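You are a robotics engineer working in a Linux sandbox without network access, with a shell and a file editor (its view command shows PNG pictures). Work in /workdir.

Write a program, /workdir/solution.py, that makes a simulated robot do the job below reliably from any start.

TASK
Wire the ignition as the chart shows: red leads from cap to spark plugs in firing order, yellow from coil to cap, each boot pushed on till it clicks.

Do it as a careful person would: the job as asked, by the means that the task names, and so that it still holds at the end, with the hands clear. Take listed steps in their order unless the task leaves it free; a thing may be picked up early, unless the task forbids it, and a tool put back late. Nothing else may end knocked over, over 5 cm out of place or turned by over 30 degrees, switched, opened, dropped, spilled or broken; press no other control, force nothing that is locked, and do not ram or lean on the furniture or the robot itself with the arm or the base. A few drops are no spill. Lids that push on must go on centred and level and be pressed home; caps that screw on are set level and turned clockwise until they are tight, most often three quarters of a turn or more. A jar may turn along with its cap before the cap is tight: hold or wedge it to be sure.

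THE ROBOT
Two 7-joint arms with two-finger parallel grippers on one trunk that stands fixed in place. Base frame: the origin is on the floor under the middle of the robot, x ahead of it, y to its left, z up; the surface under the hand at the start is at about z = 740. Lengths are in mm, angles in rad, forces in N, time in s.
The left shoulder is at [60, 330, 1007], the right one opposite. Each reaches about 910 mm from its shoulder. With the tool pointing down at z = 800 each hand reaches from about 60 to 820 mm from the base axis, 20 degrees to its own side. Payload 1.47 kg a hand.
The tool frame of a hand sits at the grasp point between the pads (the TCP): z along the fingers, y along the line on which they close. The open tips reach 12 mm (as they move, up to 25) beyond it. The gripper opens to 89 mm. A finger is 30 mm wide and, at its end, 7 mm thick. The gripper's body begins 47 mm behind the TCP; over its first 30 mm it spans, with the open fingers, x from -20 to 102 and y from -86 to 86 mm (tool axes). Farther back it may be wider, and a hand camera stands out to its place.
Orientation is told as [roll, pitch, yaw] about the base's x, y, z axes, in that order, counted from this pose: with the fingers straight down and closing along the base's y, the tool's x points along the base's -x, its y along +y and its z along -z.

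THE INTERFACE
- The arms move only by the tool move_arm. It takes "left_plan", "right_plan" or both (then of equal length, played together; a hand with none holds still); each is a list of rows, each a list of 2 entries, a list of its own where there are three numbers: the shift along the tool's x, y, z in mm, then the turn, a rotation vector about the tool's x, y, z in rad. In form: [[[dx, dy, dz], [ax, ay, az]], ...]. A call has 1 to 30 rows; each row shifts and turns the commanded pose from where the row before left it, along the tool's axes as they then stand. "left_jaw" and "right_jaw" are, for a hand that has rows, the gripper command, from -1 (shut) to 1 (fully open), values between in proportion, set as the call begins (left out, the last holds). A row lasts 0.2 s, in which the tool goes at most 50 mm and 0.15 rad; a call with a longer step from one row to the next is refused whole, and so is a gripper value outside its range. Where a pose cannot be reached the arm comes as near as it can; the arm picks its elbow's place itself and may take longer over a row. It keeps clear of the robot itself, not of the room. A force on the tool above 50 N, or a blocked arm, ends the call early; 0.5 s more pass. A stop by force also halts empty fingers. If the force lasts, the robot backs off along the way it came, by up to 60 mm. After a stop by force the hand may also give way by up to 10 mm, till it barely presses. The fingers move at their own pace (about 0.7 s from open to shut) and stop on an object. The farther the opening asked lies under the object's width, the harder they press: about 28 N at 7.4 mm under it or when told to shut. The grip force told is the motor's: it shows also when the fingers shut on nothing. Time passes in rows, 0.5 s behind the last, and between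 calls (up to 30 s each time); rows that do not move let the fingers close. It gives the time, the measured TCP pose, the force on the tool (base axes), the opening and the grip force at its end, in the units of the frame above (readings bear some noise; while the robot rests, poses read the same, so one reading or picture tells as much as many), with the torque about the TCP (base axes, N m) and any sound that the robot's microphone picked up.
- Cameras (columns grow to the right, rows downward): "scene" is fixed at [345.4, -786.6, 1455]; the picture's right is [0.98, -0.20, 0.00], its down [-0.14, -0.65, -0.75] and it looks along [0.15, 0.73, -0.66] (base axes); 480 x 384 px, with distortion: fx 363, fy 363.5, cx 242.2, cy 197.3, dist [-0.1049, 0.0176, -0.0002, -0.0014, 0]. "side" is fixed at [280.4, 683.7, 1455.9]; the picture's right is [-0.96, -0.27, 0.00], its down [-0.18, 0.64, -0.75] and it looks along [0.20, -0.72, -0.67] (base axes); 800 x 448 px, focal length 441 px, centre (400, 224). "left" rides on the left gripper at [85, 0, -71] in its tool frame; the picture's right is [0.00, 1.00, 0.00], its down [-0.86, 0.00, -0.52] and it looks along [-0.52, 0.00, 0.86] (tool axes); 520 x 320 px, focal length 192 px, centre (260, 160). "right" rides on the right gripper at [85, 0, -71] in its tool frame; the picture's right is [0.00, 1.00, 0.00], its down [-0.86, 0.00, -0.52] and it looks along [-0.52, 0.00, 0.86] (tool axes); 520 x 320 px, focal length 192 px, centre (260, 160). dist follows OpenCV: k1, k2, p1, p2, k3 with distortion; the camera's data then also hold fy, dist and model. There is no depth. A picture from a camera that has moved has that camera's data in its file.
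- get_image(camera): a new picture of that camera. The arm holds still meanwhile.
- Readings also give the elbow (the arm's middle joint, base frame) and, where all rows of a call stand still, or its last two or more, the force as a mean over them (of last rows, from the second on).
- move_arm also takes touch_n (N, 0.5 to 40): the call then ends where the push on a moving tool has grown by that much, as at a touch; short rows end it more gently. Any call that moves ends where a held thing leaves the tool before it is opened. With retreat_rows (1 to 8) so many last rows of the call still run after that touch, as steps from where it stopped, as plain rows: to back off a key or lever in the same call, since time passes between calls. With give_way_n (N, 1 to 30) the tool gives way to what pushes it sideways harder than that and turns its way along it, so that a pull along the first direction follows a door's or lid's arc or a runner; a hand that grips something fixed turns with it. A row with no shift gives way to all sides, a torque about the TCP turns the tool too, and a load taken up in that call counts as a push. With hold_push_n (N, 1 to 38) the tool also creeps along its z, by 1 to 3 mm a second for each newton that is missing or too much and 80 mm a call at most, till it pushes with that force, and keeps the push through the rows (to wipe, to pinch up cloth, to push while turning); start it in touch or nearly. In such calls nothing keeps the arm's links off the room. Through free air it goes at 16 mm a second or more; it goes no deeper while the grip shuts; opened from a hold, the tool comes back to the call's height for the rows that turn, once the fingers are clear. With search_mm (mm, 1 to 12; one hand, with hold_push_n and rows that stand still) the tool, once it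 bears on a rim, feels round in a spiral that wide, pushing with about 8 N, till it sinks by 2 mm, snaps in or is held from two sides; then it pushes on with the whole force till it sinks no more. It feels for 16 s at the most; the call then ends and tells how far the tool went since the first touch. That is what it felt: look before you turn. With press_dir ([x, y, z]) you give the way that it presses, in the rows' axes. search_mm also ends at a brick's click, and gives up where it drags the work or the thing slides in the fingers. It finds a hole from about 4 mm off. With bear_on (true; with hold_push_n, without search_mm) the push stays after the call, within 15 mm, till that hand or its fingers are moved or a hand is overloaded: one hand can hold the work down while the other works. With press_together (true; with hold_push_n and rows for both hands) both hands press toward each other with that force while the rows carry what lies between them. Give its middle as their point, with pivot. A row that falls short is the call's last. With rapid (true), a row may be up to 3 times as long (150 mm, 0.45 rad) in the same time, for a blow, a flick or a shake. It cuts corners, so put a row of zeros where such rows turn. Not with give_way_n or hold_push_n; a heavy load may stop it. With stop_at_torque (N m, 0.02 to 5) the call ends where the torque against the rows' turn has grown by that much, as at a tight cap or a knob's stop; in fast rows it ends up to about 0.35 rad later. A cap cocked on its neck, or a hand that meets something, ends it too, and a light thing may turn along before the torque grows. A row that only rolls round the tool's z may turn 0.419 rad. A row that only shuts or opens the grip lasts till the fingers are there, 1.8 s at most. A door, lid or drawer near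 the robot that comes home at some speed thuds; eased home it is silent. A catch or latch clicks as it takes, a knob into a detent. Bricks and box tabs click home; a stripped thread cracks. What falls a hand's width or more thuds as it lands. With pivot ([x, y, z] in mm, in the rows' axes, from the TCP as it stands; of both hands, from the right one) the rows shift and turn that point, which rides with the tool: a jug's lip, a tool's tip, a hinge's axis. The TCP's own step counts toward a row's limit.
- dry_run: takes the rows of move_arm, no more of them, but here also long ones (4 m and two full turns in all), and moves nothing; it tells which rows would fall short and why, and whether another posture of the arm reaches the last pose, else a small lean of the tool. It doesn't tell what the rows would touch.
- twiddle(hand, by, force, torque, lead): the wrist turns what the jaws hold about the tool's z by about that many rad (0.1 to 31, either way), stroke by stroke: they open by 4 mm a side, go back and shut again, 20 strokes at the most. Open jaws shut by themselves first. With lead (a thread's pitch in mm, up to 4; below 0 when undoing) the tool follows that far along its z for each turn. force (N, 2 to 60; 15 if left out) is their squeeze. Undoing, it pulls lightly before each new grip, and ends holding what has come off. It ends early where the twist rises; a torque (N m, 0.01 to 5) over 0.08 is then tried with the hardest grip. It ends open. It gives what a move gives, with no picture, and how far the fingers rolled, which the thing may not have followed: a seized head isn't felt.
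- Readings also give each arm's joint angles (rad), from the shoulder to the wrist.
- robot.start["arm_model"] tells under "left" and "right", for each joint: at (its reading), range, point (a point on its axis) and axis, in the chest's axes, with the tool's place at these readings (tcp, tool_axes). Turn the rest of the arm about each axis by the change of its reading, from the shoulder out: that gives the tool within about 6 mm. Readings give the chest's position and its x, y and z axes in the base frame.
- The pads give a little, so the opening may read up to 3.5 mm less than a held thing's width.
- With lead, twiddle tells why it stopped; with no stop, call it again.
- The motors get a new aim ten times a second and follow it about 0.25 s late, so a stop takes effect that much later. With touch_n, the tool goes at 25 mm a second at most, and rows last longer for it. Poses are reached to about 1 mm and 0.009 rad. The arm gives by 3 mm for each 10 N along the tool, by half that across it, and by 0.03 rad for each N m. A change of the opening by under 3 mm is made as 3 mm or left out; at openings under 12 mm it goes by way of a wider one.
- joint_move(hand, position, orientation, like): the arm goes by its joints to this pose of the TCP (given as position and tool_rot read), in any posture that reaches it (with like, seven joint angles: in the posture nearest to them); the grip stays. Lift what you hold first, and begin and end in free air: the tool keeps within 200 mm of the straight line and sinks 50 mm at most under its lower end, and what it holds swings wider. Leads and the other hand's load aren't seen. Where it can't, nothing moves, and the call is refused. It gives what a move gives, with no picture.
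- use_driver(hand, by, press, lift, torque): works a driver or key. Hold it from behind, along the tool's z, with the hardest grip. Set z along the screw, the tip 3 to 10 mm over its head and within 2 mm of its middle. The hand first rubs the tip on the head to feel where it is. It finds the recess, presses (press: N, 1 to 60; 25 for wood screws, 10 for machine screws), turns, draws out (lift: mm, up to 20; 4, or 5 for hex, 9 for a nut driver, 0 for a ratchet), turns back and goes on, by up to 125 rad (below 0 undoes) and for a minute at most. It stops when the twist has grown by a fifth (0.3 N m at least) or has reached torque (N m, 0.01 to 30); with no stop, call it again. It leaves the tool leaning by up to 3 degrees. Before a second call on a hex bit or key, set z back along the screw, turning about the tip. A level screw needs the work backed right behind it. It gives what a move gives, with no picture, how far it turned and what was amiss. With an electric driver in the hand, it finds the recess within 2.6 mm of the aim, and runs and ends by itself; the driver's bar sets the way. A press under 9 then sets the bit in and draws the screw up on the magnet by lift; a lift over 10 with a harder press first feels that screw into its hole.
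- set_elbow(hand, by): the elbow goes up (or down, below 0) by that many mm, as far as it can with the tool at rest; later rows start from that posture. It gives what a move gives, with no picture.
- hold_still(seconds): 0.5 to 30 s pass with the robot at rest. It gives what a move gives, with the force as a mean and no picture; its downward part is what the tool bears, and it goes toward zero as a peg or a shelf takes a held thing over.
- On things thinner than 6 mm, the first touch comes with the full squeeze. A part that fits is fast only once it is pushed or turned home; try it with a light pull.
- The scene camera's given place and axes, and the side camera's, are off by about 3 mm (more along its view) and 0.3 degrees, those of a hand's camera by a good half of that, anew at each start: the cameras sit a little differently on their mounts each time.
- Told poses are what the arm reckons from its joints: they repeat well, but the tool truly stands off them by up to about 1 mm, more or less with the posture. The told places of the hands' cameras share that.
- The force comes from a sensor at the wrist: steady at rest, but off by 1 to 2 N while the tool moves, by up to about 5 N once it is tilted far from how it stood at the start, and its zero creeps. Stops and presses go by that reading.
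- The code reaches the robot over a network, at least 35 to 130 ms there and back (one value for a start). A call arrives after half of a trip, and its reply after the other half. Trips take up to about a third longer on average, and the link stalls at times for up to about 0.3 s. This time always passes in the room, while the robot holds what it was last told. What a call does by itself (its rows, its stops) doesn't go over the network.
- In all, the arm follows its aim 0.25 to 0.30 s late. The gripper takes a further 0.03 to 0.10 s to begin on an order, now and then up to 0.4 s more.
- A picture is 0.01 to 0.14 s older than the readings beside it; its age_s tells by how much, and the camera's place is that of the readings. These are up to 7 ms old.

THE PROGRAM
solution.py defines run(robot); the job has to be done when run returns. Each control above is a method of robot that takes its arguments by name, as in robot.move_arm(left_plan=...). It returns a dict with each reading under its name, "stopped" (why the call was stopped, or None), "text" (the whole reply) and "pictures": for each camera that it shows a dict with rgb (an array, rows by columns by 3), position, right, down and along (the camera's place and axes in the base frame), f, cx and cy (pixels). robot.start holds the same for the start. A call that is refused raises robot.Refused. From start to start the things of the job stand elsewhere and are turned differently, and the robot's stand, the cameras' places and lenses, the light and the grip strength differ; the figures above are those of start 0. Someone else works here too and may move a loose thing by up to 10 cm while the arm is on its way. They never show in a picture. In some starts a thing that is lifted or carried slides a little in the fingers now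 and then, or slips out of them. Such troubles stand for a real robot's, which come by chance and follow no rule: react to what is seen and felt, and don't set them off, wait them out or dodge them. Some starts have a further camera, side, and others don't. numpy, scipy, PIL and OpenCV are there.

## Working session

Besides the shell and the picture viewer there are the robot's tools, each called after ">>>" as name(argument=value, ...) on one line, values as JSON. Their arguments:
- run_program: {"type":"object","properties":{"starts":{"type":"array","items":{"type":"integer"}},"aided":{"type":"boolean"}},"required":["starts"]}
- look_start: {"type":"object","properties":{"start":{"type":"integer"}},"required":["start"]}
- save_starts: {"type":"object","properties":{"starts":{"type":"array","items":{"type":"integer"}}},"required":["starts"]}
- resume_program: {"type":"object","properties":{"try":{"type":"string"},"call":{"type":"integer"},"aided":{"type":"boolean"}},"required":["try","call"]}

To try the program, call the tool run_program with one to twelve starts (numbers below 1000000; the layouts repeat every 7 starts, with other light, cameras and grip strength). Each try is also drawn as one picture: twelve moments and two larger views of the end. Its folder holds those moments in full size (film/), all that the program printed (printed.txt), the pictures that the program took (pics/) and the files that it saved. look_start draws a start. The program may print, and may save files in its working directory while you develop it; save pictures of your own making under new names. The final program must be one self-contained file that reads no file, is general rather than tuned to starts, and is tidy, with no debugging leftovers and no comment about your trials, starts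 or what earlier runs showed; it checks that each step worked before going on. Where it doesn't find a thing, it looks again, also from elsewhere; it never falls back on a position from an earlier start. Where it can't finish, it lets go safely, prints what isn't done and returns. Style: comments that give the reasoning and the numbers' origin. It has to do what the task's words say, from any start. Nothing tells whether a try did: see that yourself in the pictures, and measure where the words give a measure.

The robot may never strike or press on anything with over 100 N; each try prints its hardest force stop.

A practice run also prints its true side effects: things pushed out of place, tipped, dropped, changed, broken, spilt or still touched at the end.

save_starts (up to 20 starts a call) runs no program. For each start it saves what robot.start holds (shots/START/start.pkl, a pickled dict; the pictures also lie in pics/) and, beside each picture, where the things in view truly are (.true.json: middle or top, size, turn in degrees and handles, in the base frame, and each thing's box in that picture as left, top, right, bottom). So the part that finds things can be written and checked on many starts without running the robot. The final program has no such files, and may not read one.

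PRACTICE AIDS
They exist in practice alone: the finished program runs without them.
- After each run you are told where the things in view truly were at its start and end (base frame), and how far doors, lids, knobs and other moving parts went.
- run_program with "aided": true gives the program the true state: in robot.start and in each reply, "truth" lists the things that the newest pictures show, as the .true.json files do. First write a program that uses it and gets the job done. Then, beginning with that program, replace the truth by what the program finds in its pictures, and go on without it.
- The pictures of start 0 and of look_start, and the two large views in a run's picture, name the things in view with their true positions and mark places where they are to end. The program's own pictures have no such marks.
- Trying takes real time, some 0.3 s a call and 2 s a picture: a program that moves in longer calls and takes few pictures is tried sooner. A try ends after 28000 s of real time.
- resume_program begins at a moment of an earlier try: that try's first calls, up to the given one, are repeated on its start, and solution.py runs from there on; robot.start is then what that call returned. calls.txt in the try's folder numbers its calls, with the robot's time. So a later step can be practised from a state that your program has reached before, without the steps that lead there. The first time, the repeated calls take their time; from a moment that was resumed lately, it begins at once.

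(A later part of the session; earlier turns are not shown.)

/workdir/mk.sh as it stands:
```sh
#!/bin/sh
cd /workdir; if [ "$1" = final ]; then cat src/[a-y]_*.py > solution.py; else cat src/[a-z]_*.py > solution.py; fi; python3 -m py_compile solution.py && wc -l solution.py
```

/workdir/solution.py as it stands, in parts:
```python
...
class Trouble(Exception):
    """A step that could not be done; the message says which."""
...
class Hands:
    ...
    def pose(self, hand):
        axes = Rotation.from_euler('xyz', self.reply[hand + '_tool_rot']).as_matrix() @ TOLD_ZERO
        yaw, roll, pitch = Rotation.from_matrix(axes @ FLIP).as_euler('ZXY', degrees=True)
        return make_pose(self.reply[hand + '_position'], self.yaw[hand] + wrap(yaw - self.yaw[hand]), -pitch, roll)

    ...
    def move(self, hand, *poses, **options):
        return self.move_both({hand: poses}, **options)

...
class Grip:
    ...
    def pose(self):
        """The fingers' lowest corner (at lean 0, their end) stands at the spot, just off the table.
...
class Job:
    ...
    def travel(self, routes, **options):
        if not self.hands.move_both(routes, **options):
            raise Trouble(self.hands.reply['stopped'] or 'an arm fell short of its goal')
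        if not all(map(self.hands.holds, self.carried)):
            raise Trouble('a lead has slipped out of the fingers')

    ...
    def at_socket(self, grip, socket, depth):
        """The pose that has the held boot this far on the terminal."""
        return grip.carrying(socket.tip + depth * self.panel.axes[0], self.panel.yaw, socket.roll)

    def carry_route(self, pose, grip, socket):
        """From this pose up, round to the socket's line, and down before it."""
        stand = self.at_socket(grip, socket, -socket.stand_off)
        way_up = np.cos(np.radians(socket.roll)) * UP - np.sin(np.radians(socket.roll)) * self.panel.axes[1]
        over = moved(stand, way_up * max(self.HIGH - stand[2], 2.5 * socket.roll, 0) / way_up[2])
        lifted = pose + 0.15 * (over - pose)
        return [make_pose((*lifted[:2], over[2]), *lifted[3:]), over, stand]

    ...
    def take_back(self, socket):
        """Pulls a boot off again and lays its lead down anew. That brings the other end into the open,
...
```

```bash
cd /workdir; cat exp27.py; cat src/z_dev.py; cat lg.sh; awk 'length>120' old/v9/solution_final.py | wc -l
```

```text
_push2 = Job.push_on; _failed = set()
def push_on(self, hand, grip, socket):
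    if socket.name not in _failed:
        _failed.add(socket.name)
        self.travel({hand: [self.at_socket(grip, socket, -10)]}, step=20.0)
        self.hands.move(hand, *self.carry_route(self.hands.pose(hand), grip, socket)[:0:-1], step=15.0)
        raise Trouble('TEST ' + socket.name)
    return _push2(self, hand, grip, socket)
Job.push_on = push_on


# ---- development hooks
import builtins, pickle, time
np.set_printoptions(precision=1, suppress=True, linewidth=160)
RESUME = None
_st = open('state.txt', 'w'); _log = open('log.txt', 'w'); _n = [0]; _H = [None]
def print(*a):
    builtins.print('%4.0f' % (_H[0].reply['time_s'] if _H[0] else 0), *a, file=_log, flush=True)
    if str(a[0]).startswith(('Trying', 'Giving', 'Not done', 'All', 'A boot')): builtins.print(*a)
_call = Hands.call
def call(self, c, **k):
    _H[0] = self; ok = _call(self, c, **k)
    if 'like' in k: print('      joint_move', k['hand'], np.round(self.reply[k['hand'] + '_joint angles'], 2).tolist())
    r = self.reply
    if (r['stopped'] and 'as much as was asked' not in r['stopped']) or r.get('heard'): print('      stop', r['stopped'], r.get('heard'))
    return ok
Hands.call = call
_mb = Hands.move_both
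def move_both(self, routes, *a, **k):
    ok = _mb(self, routes, *a, **k)
    for h, ps in routes.items():
        e = self.pose(h) - ps[-1]; e[3] = wrap(e[3])
        if (not self.reply['stopped'] and np.abs(e).max() > 3) or VERBOSE: print('      OFF', h, ps[-1], e, np.round(self.reply[h + '_joint angles'], 2).tolist(), self.reply[h + '_wrist_force'])
    return ok
VERBOSE = 0
Hands.move_both = move_both
def picture(self, hand):
    r = self.robot.get_image(camera=hand)
    if r.get('truth'):
        T = [t for t in r['truth'] if 'boot' in t['name']]; p = self.pose(hand)
        if T and self.gap(hand) < 22:
            t = min(T, key=lambda t: np.linalg.norm(t['centre'] - p[:3])); d = t['centre'] - p[:3]
            print('      held', np.array([d @ heading(p[3]), d @ heading(p[3] + 90), d[2]]), 'tilt', t['tilt'])
    return r['pictures'][hand]
Hands.picture = picture
_survey = Job.survey
def survey(self):
    P = self.panel
    builtins.print('%4.0f' % self.hands.reply['time_s'], 'STATE', repr(dict(t=round(self.hands.reply['time_s'], 1), panel=[round(float(x), 2) for x in (*P.origin[:2], P.yaw, TABLE_Z, P.mark)], table=[float(x) for x in self.table],
        shift={h: round(float(x), 2) for h, x in self.hands.side_shift.items()}, filled=[s.filled for s in self.sockets], yaw={h: round(float(x)) for h, x in self.hands.yaw.items()},
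        free={self.sockets.index(s): x.round().tolist() for s, x in self.free_end.items()})), file=_st, flush=True)
    former = self.leads; p = _survey(self); _n[0] += 1
    print('SURVEY', _n[0], ' | '.join(l.colour[0] + '%.0f ' % l.cost + ' '.join('%s(%.0f,%.0f,%.0f)' % (b.kind[0].upper(), *b.middle[:2], b.yaw) for b in l.boots) for l in self.leads))
    return p
Job.survey = survey
_Scene = Scene.find_leads
def find_leads(self, loose, former=()):
    L = _Scene(self, loose, former)
    xs, ys = np.arange(680, 270, -1.4), np.arange(580, -660, -1.4)
    P = grid(xs, ys, [TABLE_Z + 6]).reshape(len(xs), len(ys), 3)
    w = [(v.sees(P) / np.linalg.norm(P - v.position, axis=-1) ** 30)[..., None] for v in self.views]
    im = sum(v.at(v.rgb, P) * b for v, b in zip(self.views, w)) / (sum(w) + 1e-200); im = np.clip(im[..., ::-1] * 160, 0, 255).astype('u1').copy()
    px = lambda p: (int((580 - p[1]) / 1.4), int((680 - p[0]) / 1.4))
    for i, l in enumerate(L):
        c = [(255, 0, 0), (0, 255, 0), (255, 255, 0), (255, 0, 255), (255, 255, 255), (0, 128, 255), (0, 0, 0)][i % 7]
        for p in l.path[::2]: cv2.circle(im, px(p), 1, c, -1)
        for b in l.boots: cv2.line(im, px(b.rear), px(b.mouth), c, 1); cv2.circle(im, px(b.mouth), 3 + 2 * (b.kind == 'long'), c, 1)
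    cv2.putText(im, str(_n[0] + 1), (40, 30), 0, .8, (0, 0, 0), 2); cv2.imwrite('s%02d.jpg' % (_n[0] + 1), im)
    return L
Scene.find_leads = find_leads
_fp = Job.find_panel
def find_panel(self):
    if RESUME:
        _H[0] = self.hands
        self.panel = Panel(*RESUME['panel']); self.table = RESUME['table']; self.hands.side_shift = RESUME['shift']; self.hands.yaw = RESUME['yaw']
        self.sockets = self.panel.sockets()
        for s, f in zip(self.sockets, RESUME['filled']): s.filled = f
        self.free_end = {self.sockets[k]: np.array(x) for k, x in RESUME['free'].items()}
        return
    _fp(self); print('panel', self.panel.origin, round(self.panel.yaw, 2), round(self.panel.mark, 1), self.table, self.hands.side_shift)
Job.find_panel = find_panel
_pf = Hands.posture_for
def posture_for(self, hand, route):
    t = time.process_time(); q = _pf(self, hand, route)
    if q is None: print('      no reach', hand, route[min(2, len(route) - 1)].round(), route[-1].round(), '%.2f' % (time.process_time() - t))
    return q
Hands.posture_for = posture_for
def _wrap_move(kind):
    f = getattr(Job, kind)
    def g(self, hand, grip, lead, route):
        print(kind, hand, lead.colour, 'by', grip.boot and grip.boot.kind, 'raised' * grip.raised, grip.spot[:2].round(), round(grip.yaw), grip.lean, route[-1][:4].round())
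        return f(self, hand, grip, lead, route)
    setattr(Job, kind, g)
for _k in ('drag', 'lift', 'rake', 'nudge'): _wrap_move(_k)
_plug = Job.plug
def plug(self, lead, tasks):
    print('plug', [(hand, goal.name, grip.boot.middle.round().tolist(), round(grip.yaw)) for hand, (grip, goal) in tasks.items()])
    return _plug(self, lead, tasks)
Job.plug = plug
_tb = Job.take_back
def take_back(self, socket):
    print('take back', socket.name); return _tb(self, socket)
Job.take_back = take_back
_move = Hands.move
def move(self, hand, *poses, **o):
    ok = _move(self, hand, *poses, **o)
    if o.get('step') == 5.0 and poses[-1][2] > TABLE_Z + 45: print('   sunk, to go', (poses[-1] - self.pose(hand))[:3], self.reply[hand + '_wrist_force'])
    elif o.get('touch_n') and self.reply['stopped'] and np.linalg.norm((poses[-1] - self.pose(hand))[:3]) > 5: print('   touch', hand, self.pose(hand), 'goal', poses[-1], self.reply[hand + '_wrist_force'])
    return ok
Hands.move = move
#!/bin/sh
# lg.sh RUN FROM TO
awk -v a=${2:-0} -v b=${3:-9999} '$1>=a && $1<=b' runs/$1*/log.txt | sed 's/stopped in row [0-9]* //; s/the force on the tool changed by as much as was asked; the commanded pose now lies on the row.s line, as far along as the tool got/touch/; s/np.float64//g; s/array//g' | cut -c1-${4:-215}
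0
```

```bash
cd /workdir; cat > exp30.py <<'E'
_round0 = Job.round; _tb_done = set()
def _round1(self, socket):
    if socket.mate.filled and socket.mate.name not in _tb_done:
        _tb_done.add(socket.mate.name)
        return self.take_back(socket.mate)
    return _round0(self, socket)
Job.round = _round1
_push2 = Job.push_on; _failed = set()
def push_on(self, hand, grip, socket):
    if socket.name not in _failed and 'middle' in socket.name:
        _failed.add(socket.name)
        self.travel({hand: [self.at_socket(grip, socket, -10)]}, step=20.0)
        self.hands.move(hand, *self.carry_route(self.hands.pose(hand), grip, socket)[:0:-1], step=15.0)
        raise Trouble('TEST ' + socket.name)
    return _push2(self, hand, grip, socket)
Job.push_on = push_on
E
cat src/[a-z]_*.py exp30.py > solution.py; python3 -m py_compile solution.py && echo ok
```

```text
ok
```

>>> run_program(starts=[31,33], aided=true)

```text
start 31: the program ran to its end; ended at 1159 s after 646 calls; force stops 0; side effects: none; picture: runs/054_start31/film.png
truly, at the start (base frame, mm): red plug lead middle [319.0, 9.0, 745.0]; short boot middle [317.0, 269.0, 750.0], turned -180.0 degrees; long boot middle [321.0, -260.0, 749.0], turned 1.0 degrees; red plug lead middle [375.0, -91.0, 745.0]; short boot middle [384.0, 169.0, 750.0], turned 178.0 degrees; long boot middle [367.0, -360.0, 749.0], turned -2.0 degrees; red plug lead middle [562.0, -98.0, 745.0]; short boot middle [571.0, 162.0, 750.0], turned 178.0 degrees; long boot middle [552.0, -367.0, 749.0], turned -4.0 degrees; red plug lead middle [461.0, -13.0, 745.0]; short boot middle [463.0, 247.0, 750.0], turned 180.0 degrees; long boot middle [461.0, -282.0, 749.0], turned 0.0 degrees; yellow coil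 lead middle [529.0, -76.0, 745.0]; short boot middle [516.0, 109.0, 750.0], turned 7.0 degrees; short boot middle [537.0, -261.0, 750.0], turned 5.0 degrees
truly, at the end (base frame, mm): red plug lead middle [435.0, -10.0, 799.0]; short boot middle [570.0, 40.0, 859.0], turned -94.0 degrees; long boot middle [558.0, -90.0, 802.0], turned -87.0 degrees; red plug lead middle [437.0, -93.0, 784.0]; short boot middle [570.0, -11.0, 837.0], turned -43.0 degrees; long boot middle [558.0, -202.0, 802.0], turned -91.0 degrees; red plug lead middle [446.0, -102.0, 768.0]; short boot middle [570.0, 11.0, 788.0], turned 81.0 degrees; long boot middle [558.0, -257.0, 802.0], turned 99.0 degrees; red plug lead middle [443.0, -50.0, 776.0]; short boot middle [570.0, 61.0, 809.0], turned 82.0 degrees; long boot middle [560.0, -146.0, 802.0], turned -93.0 degrees; yellow coil lead middle [465.0, 89.0, 808.0]; short boot middle [564.0, 155.0, 801.0], turned -79.0 degrees; short boot middle [558.0, 25.0, 824.0], turned -91.0 degrees; black pulley middle [455.0, 845.0, 753.0], turned -90.0 degrees
Trying again: the boot on the cap tower for plug 4 is out of reach
Trying again: stopped in row 3 (right hand): the held thing left the tool; the commanded pose is now the measured one
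Trying again: stopped in row 1 (right hand): the held thing left the tool; the commanded pose is now the measured one
Trying again: TEST cap's middle tower

start 33: the program ran to its end; ended at 1078 s after 598 calls; force stops 0; side effects: none; picture: runs/054_start33/film.png
truly, at the start (base frame, mm): red plug lead middle [323.0, -75.0, 745.0]; short boot middle [320.0, 185.0, 750.0], turned -180.0 degrees; long boot middle [327.0, -344.0, 749.0], turned 1.0 degrees; red plug lead middle [367.0, -98.0, 745.0]; short boot middle [372.0, 162.0, 750.0], turned 179.0 degrees; long boot middle [363.0, -367.0, 749.0], turned -1.0 degrees; red plug lead middle [428.0, -84.0, 745.0]; short boot middle [416.0, 175.0, 750.0], turned -175.0 degrees; long boot middle [434.0, -353.0, 749.0], turned 1.0 degrees; red plug lead middle [541.0, -117.0, 745.0]; short boot middle [449.0, 125.0, 749.0], turned -153.0 degrees; long boot middle [595.0, -379.0, 749.0], turned 6.0 degrees; yellow coil lead middle [551.0, 119.0, 745.0]; short boot middle [498.0, 296.0, 750.0], turned -161.0 degrees; short boot middle [595.0, -60.0, 750.0], turned 13.0 degrees
truly, at the end (base frame, mm): red plug lead middle [435.0, -11.0, 799.0]; short boot middle [569.0, 40.0, 859.0], turned 90.0 degrees; long boot middle [558.0, -90.0, 801.0], turned 89.0 degrees; red plug lead middle [436.0, -94.0, 785.0]; short boot middle [569.0, -11.0, 837.0], turned 82.0 degrees; long boot middle [558.0, -202.0, 802.0], turned -95.0 degrees; red plug lead middle [434.0, -41.0, 775.0]; short boot middle [570.0, 60.0, 809.0], turned -86.0 degrees; long boot middle [558.0, -146.0, 802.0], turned -90.0 degrees; red plug lead middle [444.0, -109.0, 768.0]; short boot middle [570.0, 11.0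, 788.0], turned -88.0 degrees; long boot middle [560.0, -258.0, 802.0], turned -90.0 degrees; yellow coil lead middle [465.0, 89.0, 806.0]; short boot middle [563.0, 155.0, 802.0], turned -69.0 degrees; short boot middle [558.0, 25.0, 823.0], turned -99.0 degrees; friction plate middle [406.0, -879.0, 757.0], turned -68.0 degrees
Trying again: the boot on the cap tower for plug 4 is out of reach
Trying again: TEST cap's middle tower
```

```bash
cd /workdir; ./lg.sh 054_start31 0 1200 170 | grep -v SURVEY | sed -n 1,140p
```

```text
  24 panel [558.8  23.5 740. ] 0.25 21.7 ((290.0), (-640.0), (538.0)) {'left': (1.404786680541122), 'right': (1.7419354838709857)}
  33       joint_move left [0.46, -0.77, 0.12, 2.44, -0.13, 1.14, 0.59]
  36 lift left yellow by short raised [517. 113.] 94 0.0 [348. 478. 774. 166.]
  96 drag right red by long  [ 322. -265.] -88 0.0 [ 334. -422.  768.  -90.]
 121 drag left red by short  [317. 118.] 104 0.0 [332. 126. 768.  90.]
 138       joint_move right [1.16, -0.81, -0.33, 2.4, -0.56, 1.3, 0.99]
 141 drag right red by long  [ 368. -356.] -92 55.0 [ 380. -401.  770.  -90.]
 159       joint_move right [1.9, -1.13, -0.63, 2.34, -0.96, 1.74, 1.37]
 162 drag right red by long  [ 462. -287.] -89 0.0 [ 425. -421.  768.  -90.]
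 184       joint_move right [0.83, -0.76, -0.13, 2.42, -0.36, 1.21, 0.8]
 187 drag left red by short  [460. 113.] 86 0.0 [423. 127. 768.  90.]
 207 lift right red by long  [ 551. -373.] -95 0.0 [ 471. -421.  768.  -90.]
 263 drag left red by short raised [497. 116.] 87 0.0 [468. 127. 774.  90.]
 284 plug [('left', 'cap tower for plug 4', [470.0, 122.0, 750.0], 92)]
 301    sunk, to go [ 9.  -0.4 -0.2] [2.1, -1.5, -1.1]
 304       stop None snap
 311 take back cap tower for plug 4
 311       no reach left [527.   1. 807.   0.  30.  25.] [468. 108. 772.  90.  30.   0.] 0.02
 311       no reach right [527.   1. 807.   0.  30.  25.] [468. 108. 772.  90.  30.   0.] 0.04
 311       no reach left [527.   1. 807.   0.  30.  25.] [468. 168. 772.  90.  30.   0.] 0.02
 311       no reach right [527.   1. 807.   0.  30.  25.] [468. 168. 772.  90.  30.   0.] 0.04
 311       no reach left [527.   1. 807.   0.  30.  25.] [468. 228. 772.  90.  30.   0.] 0.02
 311       no reach right [527.   1. 807.   0.  30.  25.] [468. 228. 772.  90.  30.   0.] 0.04
 311       no reach left [527.   1. 807.   0.  30.  25.] [468. 288. 772.  90.  30.   0.] 0.02
 311       no reach right [527.   1. 807.   0.  30.  25.] [468. 288. 772.  90.  30.   0.] 0.04
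 311 Trying again: the boot on the cap tower for plug 4 is out of reach
 318       joint_move right [1.43, -1.16, -0.57, 2.41, -0.86, 1.59, 1.01]
 320 plug [('right', 'plug 4', [474.0, -422.0, 749.0], -67)]
 336    sunk, to go [13.3 -1.6  0.5] [1.4, 3.0, -2.8]
 339       stop None snap
 349       joint_move right [0.82, -0.76, -0.12, 2.43, -0.36, 1.19, 0.8]
 353 plug [('left', 'cap tower for plug 2', [423.0, 127.0, 750.0], 92)]
 368    sunk, to go [ 9.  -1.  -0.1] [1.2, -0.5, -1.5]
 372       stop None snap
 379 take back cap tower for plug 2
 379       no reach left [527.  59. 830.   0.  30.   0.] [423. 108. 772.  90.  30.   0.] 0.03
 379       no reach right [527.  59. 830.   0.  30.   0.] [423. 108. 772.  90.  30.   0.] 0.04
 379       no reach left [527.  59. 830.   0.  30.   0.] [423. 168. 772.  90.  30.   0.] 0.03
 379       no reach right [527.  59. 830.   0.  30.   0.] [423. 168. 772.  90.  30.   0.] 0.04
 379       no reach left [527.  59. 830.   0.  30.   0.] [422. 228. 772.  90.  30.   0.] 0.03
 382       joint_move right [0.47, -0.76, 0.12, 2.44, -0.14, 1.14, 0.6]
 390    sunk, to go [-0.8 -0.1 -0.5] [-0.3, 0.3, 0.1]
 394       stop None pop
 443 drag left red by short  [424. 248.] 95 0.0 [468. 248. 768.  90.]
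 462 drag right red by long  [ 472. -286.] 104 55.0 [ 473. -428.  770.   90.]
 486 plug [('left', 'cap tower for plug 2', [432.0, 110.0, 750.0], 91)]
 501    sunk, to go [13.1 -0.6  0.3] [2.8, -0.1, -1.5]
 505       stop None snap
 516       joint_move right [1.89, -1.13, -0.63, 2.34, -0.96, 1.74, 1.36]
 518 plug [('right', 'plug 2', [452.0, -346.0, 749.0], -66)]
 525       stop (right hand): the held thing left the tool; the commanded pose is now the measured one None
 525 Trying again: (right hand): the held thing left the tool; the commanded pose is now the measured one
 534 plug [('right', 'plug 2', [422.0, -351.0, 749.0], -79)]
 550    sunk, to go [13.6 -2.   0.2] [0.6, 2.4, -0.5]
 555       stop None snap
 564       joint_move left [0.46, -0.77, 0.12, 2.44, -0.13, 1.14, 0.6]
 566       joint_move right [0.82, -0.77, -0.12, 2.43, -0.36, 1.2, 0.8]
 569 plug [('left', 'cap tower for plug 3', [382.0, 115.0, 750.0], 85)]
 584    sunk, to go [ 9.6 -0.8  0.4] [2.2, -1.0, -1.3]
 588       stop None snap
 595 take back cap tower for plug 3
 595       no reach left [527. -12. 858.   0.  30.   0.] [423. 108. 772.  90.  30.   0.] 0.03
 597       joint_move right [1.14, -0.81, -0.32, 2.41, -0.55, 1.3, 0.98]
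 604    sunk, to go [-0.2  0.2 -0.4] [-0.2, 0.3, 0.3]
 609       stop None pop
 653       joint_move right [1.51, -0.93, -0.52, 2.38, -0.76, 1.46, 1.17]
 656 drag right red by long  [ 505. -397.] -70 0.0 [ 425. -421.  768.  -90.]
 674       joint_move right [1.51, -0.93, -0.51, 2.38, -0.75, 1.47, 1.17]
 677 drag right red by long  [ 400. -425.] -83 0.0 [ 380. -425.  768.  -90.]
 693       joint_move right [1.16, -0.81, -0.34, 2.4, -0.56, 1.31, 0.98]
 696 lift right red by long  [ 333. -414.] -88 0.0 [ 334. -422.  768.  -90.]
 704       stop (right hand): the held thing left the tool; the commanded pose is now the measured one None
 704    touch right [ 333.4 -411.3  797.4  -89.3    0.1    0.6] goal [ 376.2  -92.9 1279.2  -88.5    0.    55. ] [0.1, -0.2, 0.3]
 704 Trying again: (right hand): the held thing left the tool; the commanded pose is now the measured one
 712       joint_move left [0.77, -0.89, -0.3, 2.47, -0.46, 1.23, 0.63]
 715 plug [('left', 'cap tower for plug 3', [369.0, 109.0, 750.0], 97)]
 730    sunk, to go [ 8.9 -0.6  0.2] [1.7, -0.7, -2.6]
 733       stop None snap
 743       joint_move right [1.88, -1.13, -0.62, 2.35, -0.96, 1.74, 1.36]
 747 plug [('right', 'plug 3', [375.0, -419.0, 749.0], -86)]
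 762    sunk, to go [14. -2.  0.] [1.9, 3.1, -1.2]
 766       stop None snap
 776       joint_move left [0.82, -0.77, -0.12, 2.43, -0.36, 1.2, 0.81]
 777       joint_move right [0.81, -0.76, -0.12, 2.43, -0.36, 1.2, 0.8]
 781 plug [('left', 'cap tower for plug 1', [333.0, 120.0, 750.0], 91)]
 796    sunk, to go [ 9.6 -0.8  1.3] [2.3, -1.5, -2.7]
 800       stop None snap
 807 take back cap tower for plug 1
 807       no reach left [527.  37. 879.   0.  30.   0.] [423. 108. 772.  90.  30.   0.] 0.03
 810       joint_move right [1.14, -0.82, -0.33, 2.41, -0.56, 1.3, 0.98]
 818    sunk, to go [ 0.1 -0.1  0.8] [-0.2, 0.2, 0.2]
 823       stop None pop
 868       joint_move right [0.82, -0.76, -0.12, 2.43, -0.36, 1.2, 0.81]
 871 plug [('left', 'cap tower for plug 1', [403.0, 124.0, 750.0], 81)]
 887    sunk, to go [16.4  0.4  0.1] [0.3, 0.0, -2.0]
 892       stop None snap
 902       joint_move right [1.88, -1.13, -0.62, 2.35, -0.96, 1.74, 1.36]
 905 plug [('right', 'plug 1', [403.0, -378.0, 749.0], -82)]
 921    sunk, to go [12.8 -2.  -0.3] [1.1, 3.6, -2.1]
 924       stop None snap
 934       joint_move right [0.82, -0.77, -0.12, 2.43, -0.36, 1.2, 0.8]
 940 lift left yellow by short  [349. 475.] 168 0.0 [387. 457. 768.  84.]
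 991 plug [('left', 'coil', [393.0, 449.0, 750.0], 83), ('right', "cap's middle tower", [359.0, 80.0, 750.0], -88)]
1012    sunk, to go [10.6 -0.8  0.2] [2.7, 1.2, -2.1]
1015       stop None snap
1022       OFF left [ 330.  540. 1000.    0.   30.    0.] [ 3.2  0.2  1.8 -0.2 -0.3  0.3] [-0.21, -0.89, -0.57, 2.73, -0.17, 0.8, -0.61] [0.6, -0.2, -1.5]
1029 Trying again: TEST cap's middle tower
1043       stop None thud
1043 take back coil
1044       joint_move left [0.13, -0.85, 0.11, 2.49, 0.0, 1.13, 0.22]
1051    sunk, to go [-0.3 -0.2 -0.3] [0.2, -0.1, -1.1]
1055       stop None pop
1101       joint_move left [1.51, -0.93, -0.52, 2.38, -0.76, 1.47, 1.17]
1102       joint_move right [0.82, -0.76, -0.12, 2.42, -0.36, 1.2, 0.81]
1106 plug [('left', 'coil', [391.0, 454.0, 750.0], 82), ('right', "cap's middle tower", [377.0, 86.0, 750.0], -86)]
1128    sunk, to go [10.3 -1.5  0.3] [2.5, 1.5, -1.2]
1131       stop None snap
1145    sunk, to go [12.7 -1.4 -0.5] [1.9, 1.9, -0.3]
1149       stop None snap
```

```bash
cd /workdir; ./mk.sh final; cmp solution.py old/v9/solution_final.py && echo same
```

```text
1632 solution.py
same
```

>>> run_program(starts=[69,70,71,72,73,74,75,76,77,78,79,80])

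```text
start 69: the program ran to its end; ended at 1165 s after 625 calls; force stops 0; side effects: none; picture: runs/055_start69/film.png
truly, at the start (base frame, mm): red plug lead middle [347.0, 41.0, 745.0]; short boot middle [373.0, 300.0, 750.0], turned 174.0 degrees; long boot middle [321.0, -227.0, 749.0], turned -6.0 degrees; red plug lead middle [397.0, -94.0, 745.0]; short boot middle [395.0, 166.0, 750.0], turned -179.0 degrees; long boot middle [401.0, -363.0, 749.0], turned 1.0 degrees; red plug lead middle [422.0, 29.0, 745.0]; short boot middle [423.0, 289.0, 750.0], turned 180.0 degrees; long boot middle [422.0, -240.0, 749.0], turned 0.0 degrees; red plug lead middle [537.0, -144.0, 745.0]; short boot middle [552.0, 116.0, 750.0], turned 177.0 degrees; long boot middle [523.0, -412.0, 749.0], turned -3.0 degrees; yellow coil lead middle [598.0, 142.0, 745.0]; short boot middle [569.0, 325.0, 750.0], turned 9.0 degrees; short boot middle [626.0, -41.0, 750.0], turned -171.0 degrees
truly, at the end (base frame, mm): red plug lead middle [434.0, -16.0, 798.0]; short boot middle [570.0, 41.0, 859.0], turned 78.0 degrees; long boot middle [560.0, -90.0, 802.0], turned -92.0 degrees; red plug lead middle [436.0, -93.0, 787.0]; short boot middle [570.0, -11.0, 838.0], turned -58.0 degrees; long boot middle [559.0, -202.0, 802.0], turned -92.0 degrees; red plug lead middle [434.0, -41.0, 777.0]; short boot middle [570.0, 60.0, 810.0], turned -90.0 degrees; long boot middle [558.0, -146.0, 802.0], turned -90.0 degrees; red plug lead middle [443.0, -117.0, 768.0]; short boot middle [570.0, 11.0, 788.0], turned 88.0 degrees; long boot middle [559.0, -258.0, 802.0], turned 94.0 degrees; yellow coil lead middle [465.0, 90.0, 811.0]; short boot middle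 [564.0, 155.0, 802.0], turned -90.0 degrees; short boot middle [558.0, 25.0, 824.0], turned -90.0 degrees; black pulley middle [455.0, 845.0, 753.0], turned -90.0 degrees
Trying again: stopped in row 17 (left hand): the force on the tool changed by as much as was asked; the commanded pose now lies on the row's line, as far along as the tool got
Trying again: stopped in row 4 (right hand): the held thing left the tool; the commanded pose is now the measured one
Trying again: a finger landed on something
Trying again: a finger landed on something
Trying again: a finger landed on something
Trying again: a finger landed on something
Trying again: a finger landed on something
Trying again: a finger landed on something
Trying again: a finger landed on something
Trying again: the lead for the plug 2 cannot be gripped
Trying again: the lead for the plug 2 cannot be gripped

start 70: the program ran to its end; ended at 750 s after 390 calls; force stops 0; side effects: none; picture: runs/055_start70/film.png
truly, at the start (base frame, mm): red plug lead middle [321.0, 55.0, 745.0]; short boot middle [326.0, 315.0, 750.0], turned 179.0 degrees; long boot middle [315.0, -214.0, 749.0], turned -1.0 degrees; red plug lead middle [376.0, -128.0, 745.0]; short boot middle [380.0, 132.0, 750.0], turned 179.0 degrees; long boot middle [372.0, -397.0, 749.0], turned -1.0 degrees; red plug lead middle [530.0, 45.0, 745.0]; short boot middle [528.0, 305.0, 750.0], turned 179.0 degrees; long boot middle [529.0, -225.0, 749.0], turned 0.0 degrees; red plug lead middle [489.0, -101.0, 745.0]; short boot middle [549.0, 151.0, 750.0], turned -29.0 degrees; long boot middle [432.0, -364.0, 749.0], turned 168.0 degrees; yellow coil lead middle [579.0, 119.0, 745.0]; short boot middle [613.0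, 301.0, 750.0], turned -9.0 degrees; short boot middle [546.0, -63.0, 750.0], turned 167.0 degrees
truly, at the end (base frame, mm): red plug lead middle [433.0, -17.0, 797.0]; short boot middle [570.0, 41.0, 859.0], turned -66.0 degrees; long boot middle [560.0, -90.0, 802.0], turned -91.0 degrees; red plug lead middle [435.0, -93.0, 786.0]; short boot middle [570.0, -11.0, 837.0], turned -63.0 degrees; long boot middle [558.0, -202.0, 802.0], turned -91.0 degrees; red plug lead middle [443.0, -123.0, 767.0]; short boot middle [570.0, 11.0, 788.0], turned 81.0 degrees; long boot middle [559.0, -258.0, 802.0], turned 95.0 degrees; red plug lead middle [435.0, -34.0, 774.0]; short boot middle [570.0, 60.0, 809.0], turned -65.0 degrees; long boot middle [559.0, -146.0, 802.0], turned -90.0 degrees; yellow coil lead middle [465.0, 89.0, 808.0]; short boot middle [564.0, 155.0, 802.0], turned -89.0 degrees; short boot middle [558.0, 25.0, 824.0], turned -92.0 degrees; friction plate middle [406.0, -879.0, 757.0], turned -67.0 degrees
Trying again: stopped in row 10 (right hand): the held thing left the tool; the commanded pose is now the measured one

start 71: the program ran to its end; ended at 806 s after 430 calls; force stops 0; side effects: none; picture: runs/055_start71/film.png
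truly, at the start (base frame, mm): red plug lead middle [321.0, 43.0, 745.0]; short boot middle [320.0, 303.0, 750.0], turned 180.0 degrees; long boot middle [322.0, -226.0, 749.0], turned 0.0 degrees; red plug lead middle [388.0, -134.0, 745.0]; short boot middle [379.0, 126.0, 750.0], turned -178.0 degrees; long boot middle [397.0, -403.0, 749.0], turned 2.0 degrees; red plug lead middle [547.0, 92.0, 745.0]; short boot middle [527.0, 351.0, 750.0], turned -178.0 degrees; long boot middle [560.0, -176.0, 749.0], turned -3.0 degrees; red plug lead middle [542.0, 34.0, 747.0]; short boot middle [629.0, 278.0, 750.0], turned 157.0 degrees; long boot middle [486.0, -229.0, 749.0], turned -8.0 degrees; yellow coil lead middle [522.0, 15.0, 748.0]; short boot middle [502.0, 199.0, 750.0], turned -174.0 degrees; short boot middle [539.0, -170.0, 750.0], turned -1.0 degrees
truly, at the end (base frame, mm): red plug lead middle [433.0, -16.0, 796.0]; short boot middle [570.0, 41.0, 859.0], turned -24.0 degrees; long boot middle [558.0, -90.0, 801.0], turned -93.0 degrees; red plug lead middle [436.0, -93.0, 786.0]; short boot middle [570.0, -11.0, 838.0], turned -84.0 degrees; long boot middle [558.0, -202.0, 802.0], turned -91.0 degrees; red plug lead middle [443.0, -122.0, 768.0]; short boot middle [569.0, 11.0, 788.0], turned 86.0 degrees; long boot middle [559.0, -258.0, 802.0], turned 92.0 degrees; red plug lead middle [436.0, -33.0, 773.0]; short boot middle [570.0, 60.0, 809.0], turned -67.0 degrees; long boot middle [558.0, -146.0, 802.0], turned -91.0 degrees; yellow coil lead middle [465.0, 89.0, 808.0]; short boot middle [564.0, 155.0, 802.0], turned -73.0 degrees; short boot middle [558.0, 25.0, 824.0], turned -90.0 degrees; black pulley middle [455.0, 845.0,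 753.0], turned -90.0 degrees

start 72: the program ran to its end; ended at 733 s after 414 calls; force stops 0; side effects: none; picture: runs/055_start72/film.png
truly, at the start (base frame, mm): red plug lead middle [330.0, 72.0, 745.0]; short boot middle [339.0, 332.0, 750.0], turned 178.0 degrees; long boot middle [321.0, -197.0, 749.0], turned -2.0 degrees; red plug lead middle [364.0, -95.0, 745.0]; short boot middle [364.0, 165.0, 750.0], turned 180.0 degrees; long boot middle [364.0, -364.0, 749.0], turned 0.0 degrees; red plug lead middle [413.0, 31.0, 745.0]; short boot middle [386.0, 289.0, 750.0], turned -174.0 degrees; long boot middle [441.0, -237.0, 749.0], turned 6.0 degrees; red plug lead middle [537.0, -104.0, 747.0]; short boot middle [451.0, 139.0, 750.0], turned -141.0 degrees; long boot middle [557.0, -368.0, 749.0], turned -5.0 degrees; yellow coil lead middle [531.0, 82.0, 745.0]; short boot middle [575.0, 262.0, 750.0], turned 168.0 degrees; short boot middle [473.0, -93.0, 750.0], turned -21.0 degrees
truly, at the end (base frame, mm): red plug lead middle [432.0, -16.0, 797.0]; short boot middle [570.0, 40.0, 859.0], turned -89.0 degrees; long boot middle [558.0, -90.0, 802.0], turned -91.0 degrees; red plug lead middle [436.0, -93.0, 785.0]; short boot middle [570.0, -11.0, 837.0], turned 66.0 degrees; long boot middle [558.0, -202.0, 801.0], turned -97.0 degrees; red plug lead middle [435.0, -41.0, 774.0]; short boot middle [570.0, 60.0, 809.0], turned -65.0 degrees; long boot middle [558.0, -146.0, 802.0], turned -91.0 degrees; red plug lead middle [442.0, -116.0, 768.0]; short boot middle [569.0, 11.0, 788.0], turned 85.0 degrees; long boot middle [558.0, -258.0, 802.0], turned 135.0 degrees; yellow coil lead middle [466.0, 89.0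, 809.0]; short boot middle [564.0, 155.0, 802.0], turned -90.0 degrees; short boot middle [558.0, 25.0, 824.0], turned -92.0 degrees; black pulley middle [455.0, 845.0, 753.0], turned -90.0 degrees
Trying again: the boot did not go on the coil

start 73: the program ran to its end; ended at 683 s after 385 calls; force stops 0; side effects: none; picture: runs/055_start73/film.png
truly, at the start (base frame, mm): red plug lead middle [319.0, 9.0, 745.0]; short boot middle [317.0, 269.0, 750.0], turned -180.0 degrees; long boot middle [321.0, -260.0, 749.0], turned 1.0 degrees; red plug lead middle [375.0, -91.0, 745.0]; short boot middle [384.0, 169.0, 750.0], turned 178.0 degrees; long boot middle [367.0, -360.0, 749.0], turned -2.0 degrees; red plug lead middle [562.0, -98.0, 745.0]; short boot middle [571.0, 162.0, 750.0], turned 178.0 degrees; long boot middle [552.0, -367.0, 749.0], turned -4.0 degrees; red plug lead middle [461.0, -13.0, 745.0]; short boot middle [463.0, 247.0, 750.0], turned 180.0 degrees; long boot middle [461.0, -282.0, 749.0], turned 0.0 degrees; yellow coil lead middle [529.0, -76.0, 745.0]; short boot middle [516.0, 109.0, 750.0], turned 7.0 degrees; short boot middle [537.0, -261.0, 750.0], turned 5.0 degrees
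truly, at the end (base frame, mm): red plug lead middle [433.0, -16.0, 796.0]; short boot middle [570.0, 41.0, 859.0], turned 77.0 degrees; long boot middle [558.0, -90.0, 802.0], turned -93.0 degrees; red plug lead middle [436.0, -94.0, 786.0]; short boot middle [569.0, -11.0, 838.0], turned 89.0 degrees; long boot middle [559.0, -202.0, 802.0], turned -91.0 degrees; red plug lead middle [443.0, -124.0, 770.0]; short boot middle [570.0, 10.0, 789.0], turned 95.0 degrees; long boot middle [559.0, -258.0, 802.0], turned 91.0 degrees; red plug lead middle [436.0, -35.0, 773.0]; short boot middle [569.0, 60.0, 809.0], turned -75.0 degrees; long boot middle [560.0, -146.0, 801.0], turned -92.0 degrees; yellow coil lead middle [465.0, 93.0, 809.0]; short boot middle [563.0, 155.0, 801.0], turned 105.0 degrees; short boot middle [557.0, 26.0, 823.0], turned 82.0 degrees; black pulley middle [455.0, 845.0, 753.0], turned -90.0 degrees

start 74: the program ran to its end; ended at 793 s after 440 calls; force stops 0; side effects: none; picture: runs/055_start74/film.png
truly, at the start (base frame, mm): red plug lead middle [341.0, 123.0, 745.0]; short boot middle [344.0, 383.0, 750.0], turned 179.0 degrees; long boot middle [337.0, -146.0, 749.0], turned -1.0 degrees; red plug lead middle [415.0, -154.0, 745.0]; short boot middle [405.0, 106.0, 750.0], turned -178.0 degrees; long boot middle [427.0, -422.0, 749.0], turned 2.0 degrees; red plug lead middle [462.0, 20.0, 747.0]; short boot middle [405.0, 273.0, 749.0], turned 7.0 degrees; long boot middle [556.0, -231.0, 750.0], turned -140.0 degrees; red plug lead middle [532.0, 45.0, 748.0]; short boot middle [575.0, 300.0, 750.0], turned 177.0 degrees; long boot middle [456.0, -213.0, 749.0], turned -20.0 degrees; yellow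 coil lead middle [536.0, 61.0, 745.0]; short boot middle [466.0, 231.0, 750.0], turned -154.0 degrees; short boot middle [580.0, -118.0, 750.0], turned 9.0 degrees
truly, at the end (base frame, mm): red plug lead middle [434.0, -15.0, 797.0]; short boot middle [570.0, 41.0, 859.0], turned 83.0 degrees; long boot middle [560.0, -90.0, 801.0], turned -98.0 degrees; red plug lead middle [436.0, -92.0, 786.0]; short boot middle [570.0, -11.0, 838.0], turned 88.0 degrees; long boot middle [558.0, -202.0, 802.0], turned -96.0 degrees; red plug lead middle [435.0, -40.0, 774.0]; short boot middle [569.0, 60.0, 809.0], turned 51.0 degrees; long boot middle [558.0, -146.0, 802.0], turned -94.0 degrees; red plug lead middle [443.0, -116.0, 768.0]; short boot middle [570.0, 11.0, 789.0], turned 90.0 degrees; long boot middle [559.0, -258.0, 802.0], turned 96.0 degrees; yellow coil lead middle [466.0, 89.0, 808.0]; short boot middle [564.0, 155.0, 802.0], turned -81.0 degrees; short boot middle [558.0, 25.0, 824.0], turned -91.0 degrees; black pulley middle [455.0, 845.0, 753.0], turned -90.0 degrees
Trying again: stopped in row 3 (right hand): the held thing left the tool; the commanded pose is now the measured one

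start 75: the program ran to its end; ended at 589 s after 338 calls; force stops 0; side effects: none; picture: runs/055_start75/film.png
truly, at the start (base frame, mm): red plug lead middle [323.0, -75.0, 745.0]; short boot middle [320.0, 185.0, 750.0], turned -180.0 degrees; long boot middle [327.0, -344.0, 749.0], turned 1.0 degrees; red plug lead middle [367.0, -98.0, 745.0]; short boot middle [372.0, 162.0, 750.0], turned 179.0 degrees; long boot middle [363.0, -367.0, 749.0], turned -1.0 degrees; red plug lead middle [428.0, -84.0, 745.0]; short boot middle [416.0, 175.0, 750.0], turned -175.0 degrees; long boot middle [434.0, -353.0, 749.0], turned 1.0 degrees; red plug lead middle [541.0, -117.0, 745.0]; short boot middle [449.0, 125.0, 749.0], turned -153.0 degrees; long boot middle [595.0, -379.0, 749.0], turned 6.0 degrees; yellow coil lead middle [551.0, 119.0, 745.0]; short boot middle [498.0, 296.0, 750.0], turned -161.0 degrees; short boot middle [595.0, -60.0, 750.0], turned 13.0 degrees
truly, at the end (base frame, mm): red plug lead middle [433.0, -17.0, 797.0]; short boot middle [570.0, 41.0, 859.0], turned -81.0 degrees; long boot middle [560.0, -90.0, 801.0], turned -94.0 degrees; red plug lead middle [436.0, -93.0, 786.0]; short boot middle [570.0, -11.0, 838.0], turned 46.0 degrees; long boot middle [558.0, -202.0, 802.0], turned -92.0 degrees; red plug lead middle [435.0, -41.0, 775.0]; short boot middle [570.0, 60.0, 809.0], turned 66.0 degrees; long boot middle [558.0, -146.0, 802.0], turned -94.0 degrees; red plug lead middle [443.0, -111.0, 769.0]; short boot middle [570.0, 11.0, 789.0], turned -90.0 degrees; long boot middle [559.0, -258.0, 802.0], turned -89.0 degrees; yellow coil lead middle [466.0, 88.0, 808.0]; short boot middle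 [564.0, 155.0, 802.0], turned -62.0 degrees; short boot middle [558.0, 25.0, 824.0], turned -98.0 degrees; friction plate middle [406.0, -879.0, 757.0], turned -68.0 degrees

start 76: the program ran to its end; ended at 699 s after 378 calls; force stops 0; side effects: none; picture: runs/055_start76/film.png
truly, at the start (base frame, mm): red plug lead middle [347.0, 41.0, 745.0]; short boot middle [373.0, 300.0, 750.0], turned 174.0 degrees; long boot middle [321.0, -227.0, 749.0], turned -6.0 degrees; red plug lead middle [397.0, -94.0, 745.0]; short boot middle [395.0, 166.0, 750.0], turned -179.0 degrees; long boot middle [401.0, -363.0, 749.0], turned 1.0 degrees; red plug lead middle [422.0, 29.0, 745.0]; short boot middle [423.0, 289.0, 750.0], turned 180.0 degrees; long boot middle [422.0, -240.0, 749.0], turned 0.0 degrees; red plug lead middle [537.0, -144.0, 745.0]; short boot middle [552.0, 116.0, 750.0], turned 177.0 degrees; long boot middle [523.0, -412.0, 749.0], turned -3.0 degrees; yellow coil lead middle [598.0, 142.0, 745.0]; short boot middle [569.0, 325.0, 750.0], turned 9.0 degrees; short boot middle [626.0, -41.0, 750.0], turned -171.0 degrees
truly, at the end (base frame, mm): red plug lead middle [432.0, -15.0, 798.0]; short boot middle [570.0, 41.0, 859.0], turned 81.0 degrees; long boot middle [558.0, -90.0, 802.0], turned -93.0 degrees; red plug lead middle [436.0, -92.0, 786.0]; short boot middle [570.0, -11.0, 837.0], turned 63.0 degrees; long boot middle [558.0, -202.0, 802.0], turned -93.0 degrees; red plug lead middle [435.0, -40.0, 775.0]; short boot middle [570.0, 60.0, 810.0], turned 73.0 degrees; long boot middle [558.0, -146.0, 802.0], turned -94.0 degrees; red plug lead middle [443.0, -116.0, 770.0]; short boot middle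 [570.0, 11.0, 789.0], turned 89.0 degrees; long boot middle [559.0, -258.0, 802.0], turned 91.0 degrees; yellow coil lead middle [465.0, 89.0, 813.0]; short boot middle [564.0, 155.0, 803.0], turned -110.0 degrees; short boot middle [558.0, 25.0, 824.0], turned -90.0 degrees; black pulley middle [455.0, 845.0, 753.0], turned -90.0 degrees

start 77: the program ran to its end; ended at 677 s after 371 calls; force stops 0; side effects: none; picture: runs/055_start77/film.png
truly, at the start (base frame, mm): red plug lead middle [321.0, 55.0, 745.0]; short boot middle [326.0, 315.0, 750.0], turned 179.0 degrees; long boot middle [315.0, -214.0, 749.0], turned -1.0 degrees; red plug lead middle [376.0, -128.0, 745.0]; short boot middle [380.0, 132.0, 750.0], turned 179.0 degrees; long boot middle [372.0, -397.0, 749.0], turned -1.0 degrees; red plug lead middle [530.0, 44.0, 745.0]; short boot middle [528.0, 304.0, 750.0], turned 179.0 degrees; long boot middle [529.0, -225.0, 749.0], turned 0.0 degrees; red plug lead middle [489.0, -101.0, 745.0]; short boot middle [549.0, 151.0, 750.0], turned -29.0 degrees; long boot middle [432.0, -364.0, 749.0], turned 168.0 degrees; yellow coil lead middle [579.0, 119.0, 745.0]; short boot middle [613.0, 301.0, 750.0], turned -10.0 degrees; short boot middle [546.0, -63.0, 750.0], turned 167.0 degrees
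truly, at the end (base frame, mm): red plug lead middle [434.0, -15.0, 794.0]; short boot middle [570.0, 41.0, 859.0], turned 81.0 degrees; long boot middle [558.0, -90.0, 801.0], turned -95.0 degrees; red plug lead middle [437.0, -92.0, 785.0]; short boot middle [570.0, -11.0, 838.0], turned -75.0 degrees; long boot middle [558.0, -202.0, 802.0], turned -91.0 degrees; red plug lead middle [442.0, -122.0, 767.0]; short boot middle [570.0, 11.0, 788.0], turned 77.0 degrees; long boot middle [558.0, -258.0, 802.0], turned -98.0 degrees; red plug lead middle [436.0, -33.0, 773.0]; short boot middle [570.0, 60.0, 809.0], turned 77.0 degrees; long boot middle [558.0, -146.0, 802.0], turned -99.0 degrees; yellow coil lead middle [465.0, 89.0, 805.0]; short boot middle [564.0, 155.0, 802.0], turned -84.0 degrees; short boot middle [558.0, 25.0, 823.0], turned -97.0 degrees; black pulley middle [455.0, 845.0, 753.0], turned -90.0 degrees
Trying again: stopped in row 3 (right hand): the held thing left the tool; the commanded pose is now the measured one

start 78: the program ran to its end; ended at 716 s after 375 calls; force stops 0; side effects: none; picture: runs/055_start78/film.png
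truly, at the start (base frame, mm): red plug lead middle [321.0, 43.0, 745.0]; short boot middle [320.0, 303.0, 750.0], turned 180.0 degrees; long boot middle [322.0, -226.0, 749.0], turned 0.0 degrees; red plug lead middle [388.0, -134.0, 745.0]; short boot middle [379.0, 126.0, 750.0], turned -178.0 degrees; long boot middle [397.0, -403.0, 749.0], turned 2.0 degrees; red plug lead middle [547.0, 92.0, 745.0]; short boot middle [527.0, 352.0, 750.0], turned -178.0 degrees; long boot middle [560.0, -176.0, 749.0], turned -3.0 degrees; red plug lead middle [542.0, 34.0, 747.0]; short boot middle [629.0, 278.0, 750.0], turned 157.0 degrees; long boot middle [486.0, -229.0, 749.0], turned -8.0 degrees; yellow coil lead middle [522.0, 15.0, 748.0]; short boot middle [502.0, 199.0, 750.0], turned -174.0 degrees; short boot middle [539.0, -169.0, 750.0], turned -1.0 degrees
truly, at the end (base frame, mm): red plug lead middle [434.0, -16.0, 797.0]; short boot middle [569.0, 41.0, 859.0], turned 81.0 degrees; long boot middle [560.0, -90.0, 802.0], turned -90.0 degrees; red plug lead middle [437.0, -92.0, 784.0]; short boot middle [570.0, -10.0, 837.0], turned 67.0 degrees; long boot middle [559.0, -202.0, 802.0], turned -95.0 degrees; red plug lead middle [443.0, -123.0, 768.0]; short boot middle [570.0, 11.0, 789.0], turned 90.0 degrees; long boot middle [559.0, -258.0, 802.0], turned 92.0 degrees; red plug lead middle [436.0, -34.0, 773.0]; short boot middle [570.0, 60.0, 809.0], turned 50.0 degrees; long boot middle [558.0, -146.0, 802.0], turned -91.0 degrees; yellow coil lead middle [466.0, 89.0, 809.0]; short boot middle [564.0, 155.0, 802.0], turned -91.0 degrees; short boot middle [558.0, 25.0, 824.0], turned -94.0 degrees; black pulley middle [455.0, 845.0, 753.0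], turned -90.0 degrees

start 79: the program ran to its end; ended at 663 s after 368 calls; force stops 0; side effects: none; picture: runs/055_start79/film.png
truly, at the start (base frame, mm): red plug lead middle [330.0, 72.0, 745.0]; short boot middle [339.0, 332.0, 750.0], turned 178.0 degrees; long boot middle [321.0, -197.0, 749.0], turned -2.0 degrees; red plug lead middle [364.0, -95.0, 745.0]; short boot middle [364.0, 165.0, 750.0], turned 180.0 degrees; long boot middle [364.0, -364.0, 749.0], turned 0.0 degrees; red plug lead middle [413.0, 31.0, 745.0]; short boot middle [386.0, 289.0, 750.0], turned -174.0 degrees; long boot middle [441.0, -237.0, 749.0], turned 6.0 degrees; red plug lead middle [537.0, -104.0, 747.0]; short boot middle [451.0, 139.0, 750.0], turned -141.0 degrees; long boot middle [557.0, -368.0, 749.0], turned -5.0 degrees; yellow coil lead middle [531.0, 82.0, 745.0]; short boot middle [575.0, 262.0, 750.0], turned 168.0 degrees; short boot middle [473.0, -93.0, 750.0], turned -21.0 degrees
truly, at the end (base frame, mm): red plug lead middle [434.0, -14.0, 798.0]; short boot middle [570.0, 41.0, 859.0], turned 85.0 degrees; long boot middle [560.0, -90.0, 801.0], turned -97.0 degrees; red plug lead middle [436.0, -93.0, 785.0]; short boot middle [570.0, -11.0, 838.0], turned -72.0 degrees; long boot middle [559.0, -202.0, 802.0], turned -92.0 degrees; red plug lead middle [435.0, -41.0, 775.0]; short boot middle [570.0, 60.0, 809.0], turned -83.0 degrees; long boot middle [558.0, -146.0, 802.0], turned -92.0 degrees; red plug lead middle [443.0, -126.0, 771.0]; short boot middle [570.0, 11.0, 788.0], turned 100.0 degrees; long boot middle [558.0, -258.0, 802.0], turned 88.0 degrees; yellow coil lead middle [466.0, 89.0, 810.0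]; short boot middle [558.0, 25.0, 824.0], turned 87.0 degrees; short boot middle [564.0, 155.0, 802.0], turned 82.0 degrees; black pulley middle [455.0, 845.0, 753.0], turned -90.0 degrees

start 80: the program ran to its end; ended at 655 s after 370 calls; force stops 0; side effects: none; picture: runs/055_start80/film.png
truly, at the start (base frame, mm): red plug lead middle [319.0, 9.0, 745.0]; short boot middle [317.0, 269.0, 750.0], turned -180.0 degrees; long boot middle [321.0, -260.0, 749.0], turned 1.0 degrees; red plug lead middle [375.0, -91.0, 745.0]; short boot middle [384.0, 169.0, 750.0], turned 178.0 degrees; long boot middle [367.0, -360.0, 749.0], turned -2.0 degrees; red plug lead middle [562.0, -98.0, 745.0]; short boot middle [571.0, 162.0, 750.0], turned 178.0 degrees; long boot middle [552.0, -367.0, 749.0], turned -4.0 degrees; red plug lead middle [461.0, -13.0, 745.0]; short boot middle [463.0, 247.0, 750.0], turned 180.0 degrees; long boot middle [461.0, -282.0, 749.0], turned 0.0 degrees; yellow coil lead middle [529.0, -76.0, 745.0]; short boot middle [516.0, 109.0, 750.0], turned 7.0 degrees; short boot middle [537.0, -261.0, 750.0], turned 5.0 degrees
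truly, at the end (base frame, mm): red plug lead middle [433.0, -15.0, 796.0]; short boot middle [570.0, 41.0, 859.0], turned 89.0 degrees; long boot middle [558.0, -90.0, 801.0], turned -96.0 degrees; red plug lead middle [436.0, -93.0, 784.0]; short boot middle [569.0, -11.0, 837.0], turned 65.0 degrees; long boot middle [558.0, -202.0, 802.0], turned -91.0 degrees; red plug lead middle [443.0, -123.0, 767.0]; short boot middle [570.0, 11.0, 788.0], turned 88.0 degrees; long boot middle [558.0, -258.0, 802.0], turned 94.0 degrees; red plug lead middle [437.0, -33.0, 773.0]; short boot middle [570.0, 60.0, 809.0], turned -72.0 degrees; long boot middle [560.0, -146.0, 802.0], turned -91.0 degrees; yellow coil lead middle [466.0, 93.0, 810.0]; short boot middle [564.0, 155.0, 801.0], turned 106.0 degrees; short boot middle [558.0, 26.0, 823.0], turned 84.0 degrees; black pulley middle [455.0, 845.0, 753.0], turned -90.0 degrees
```

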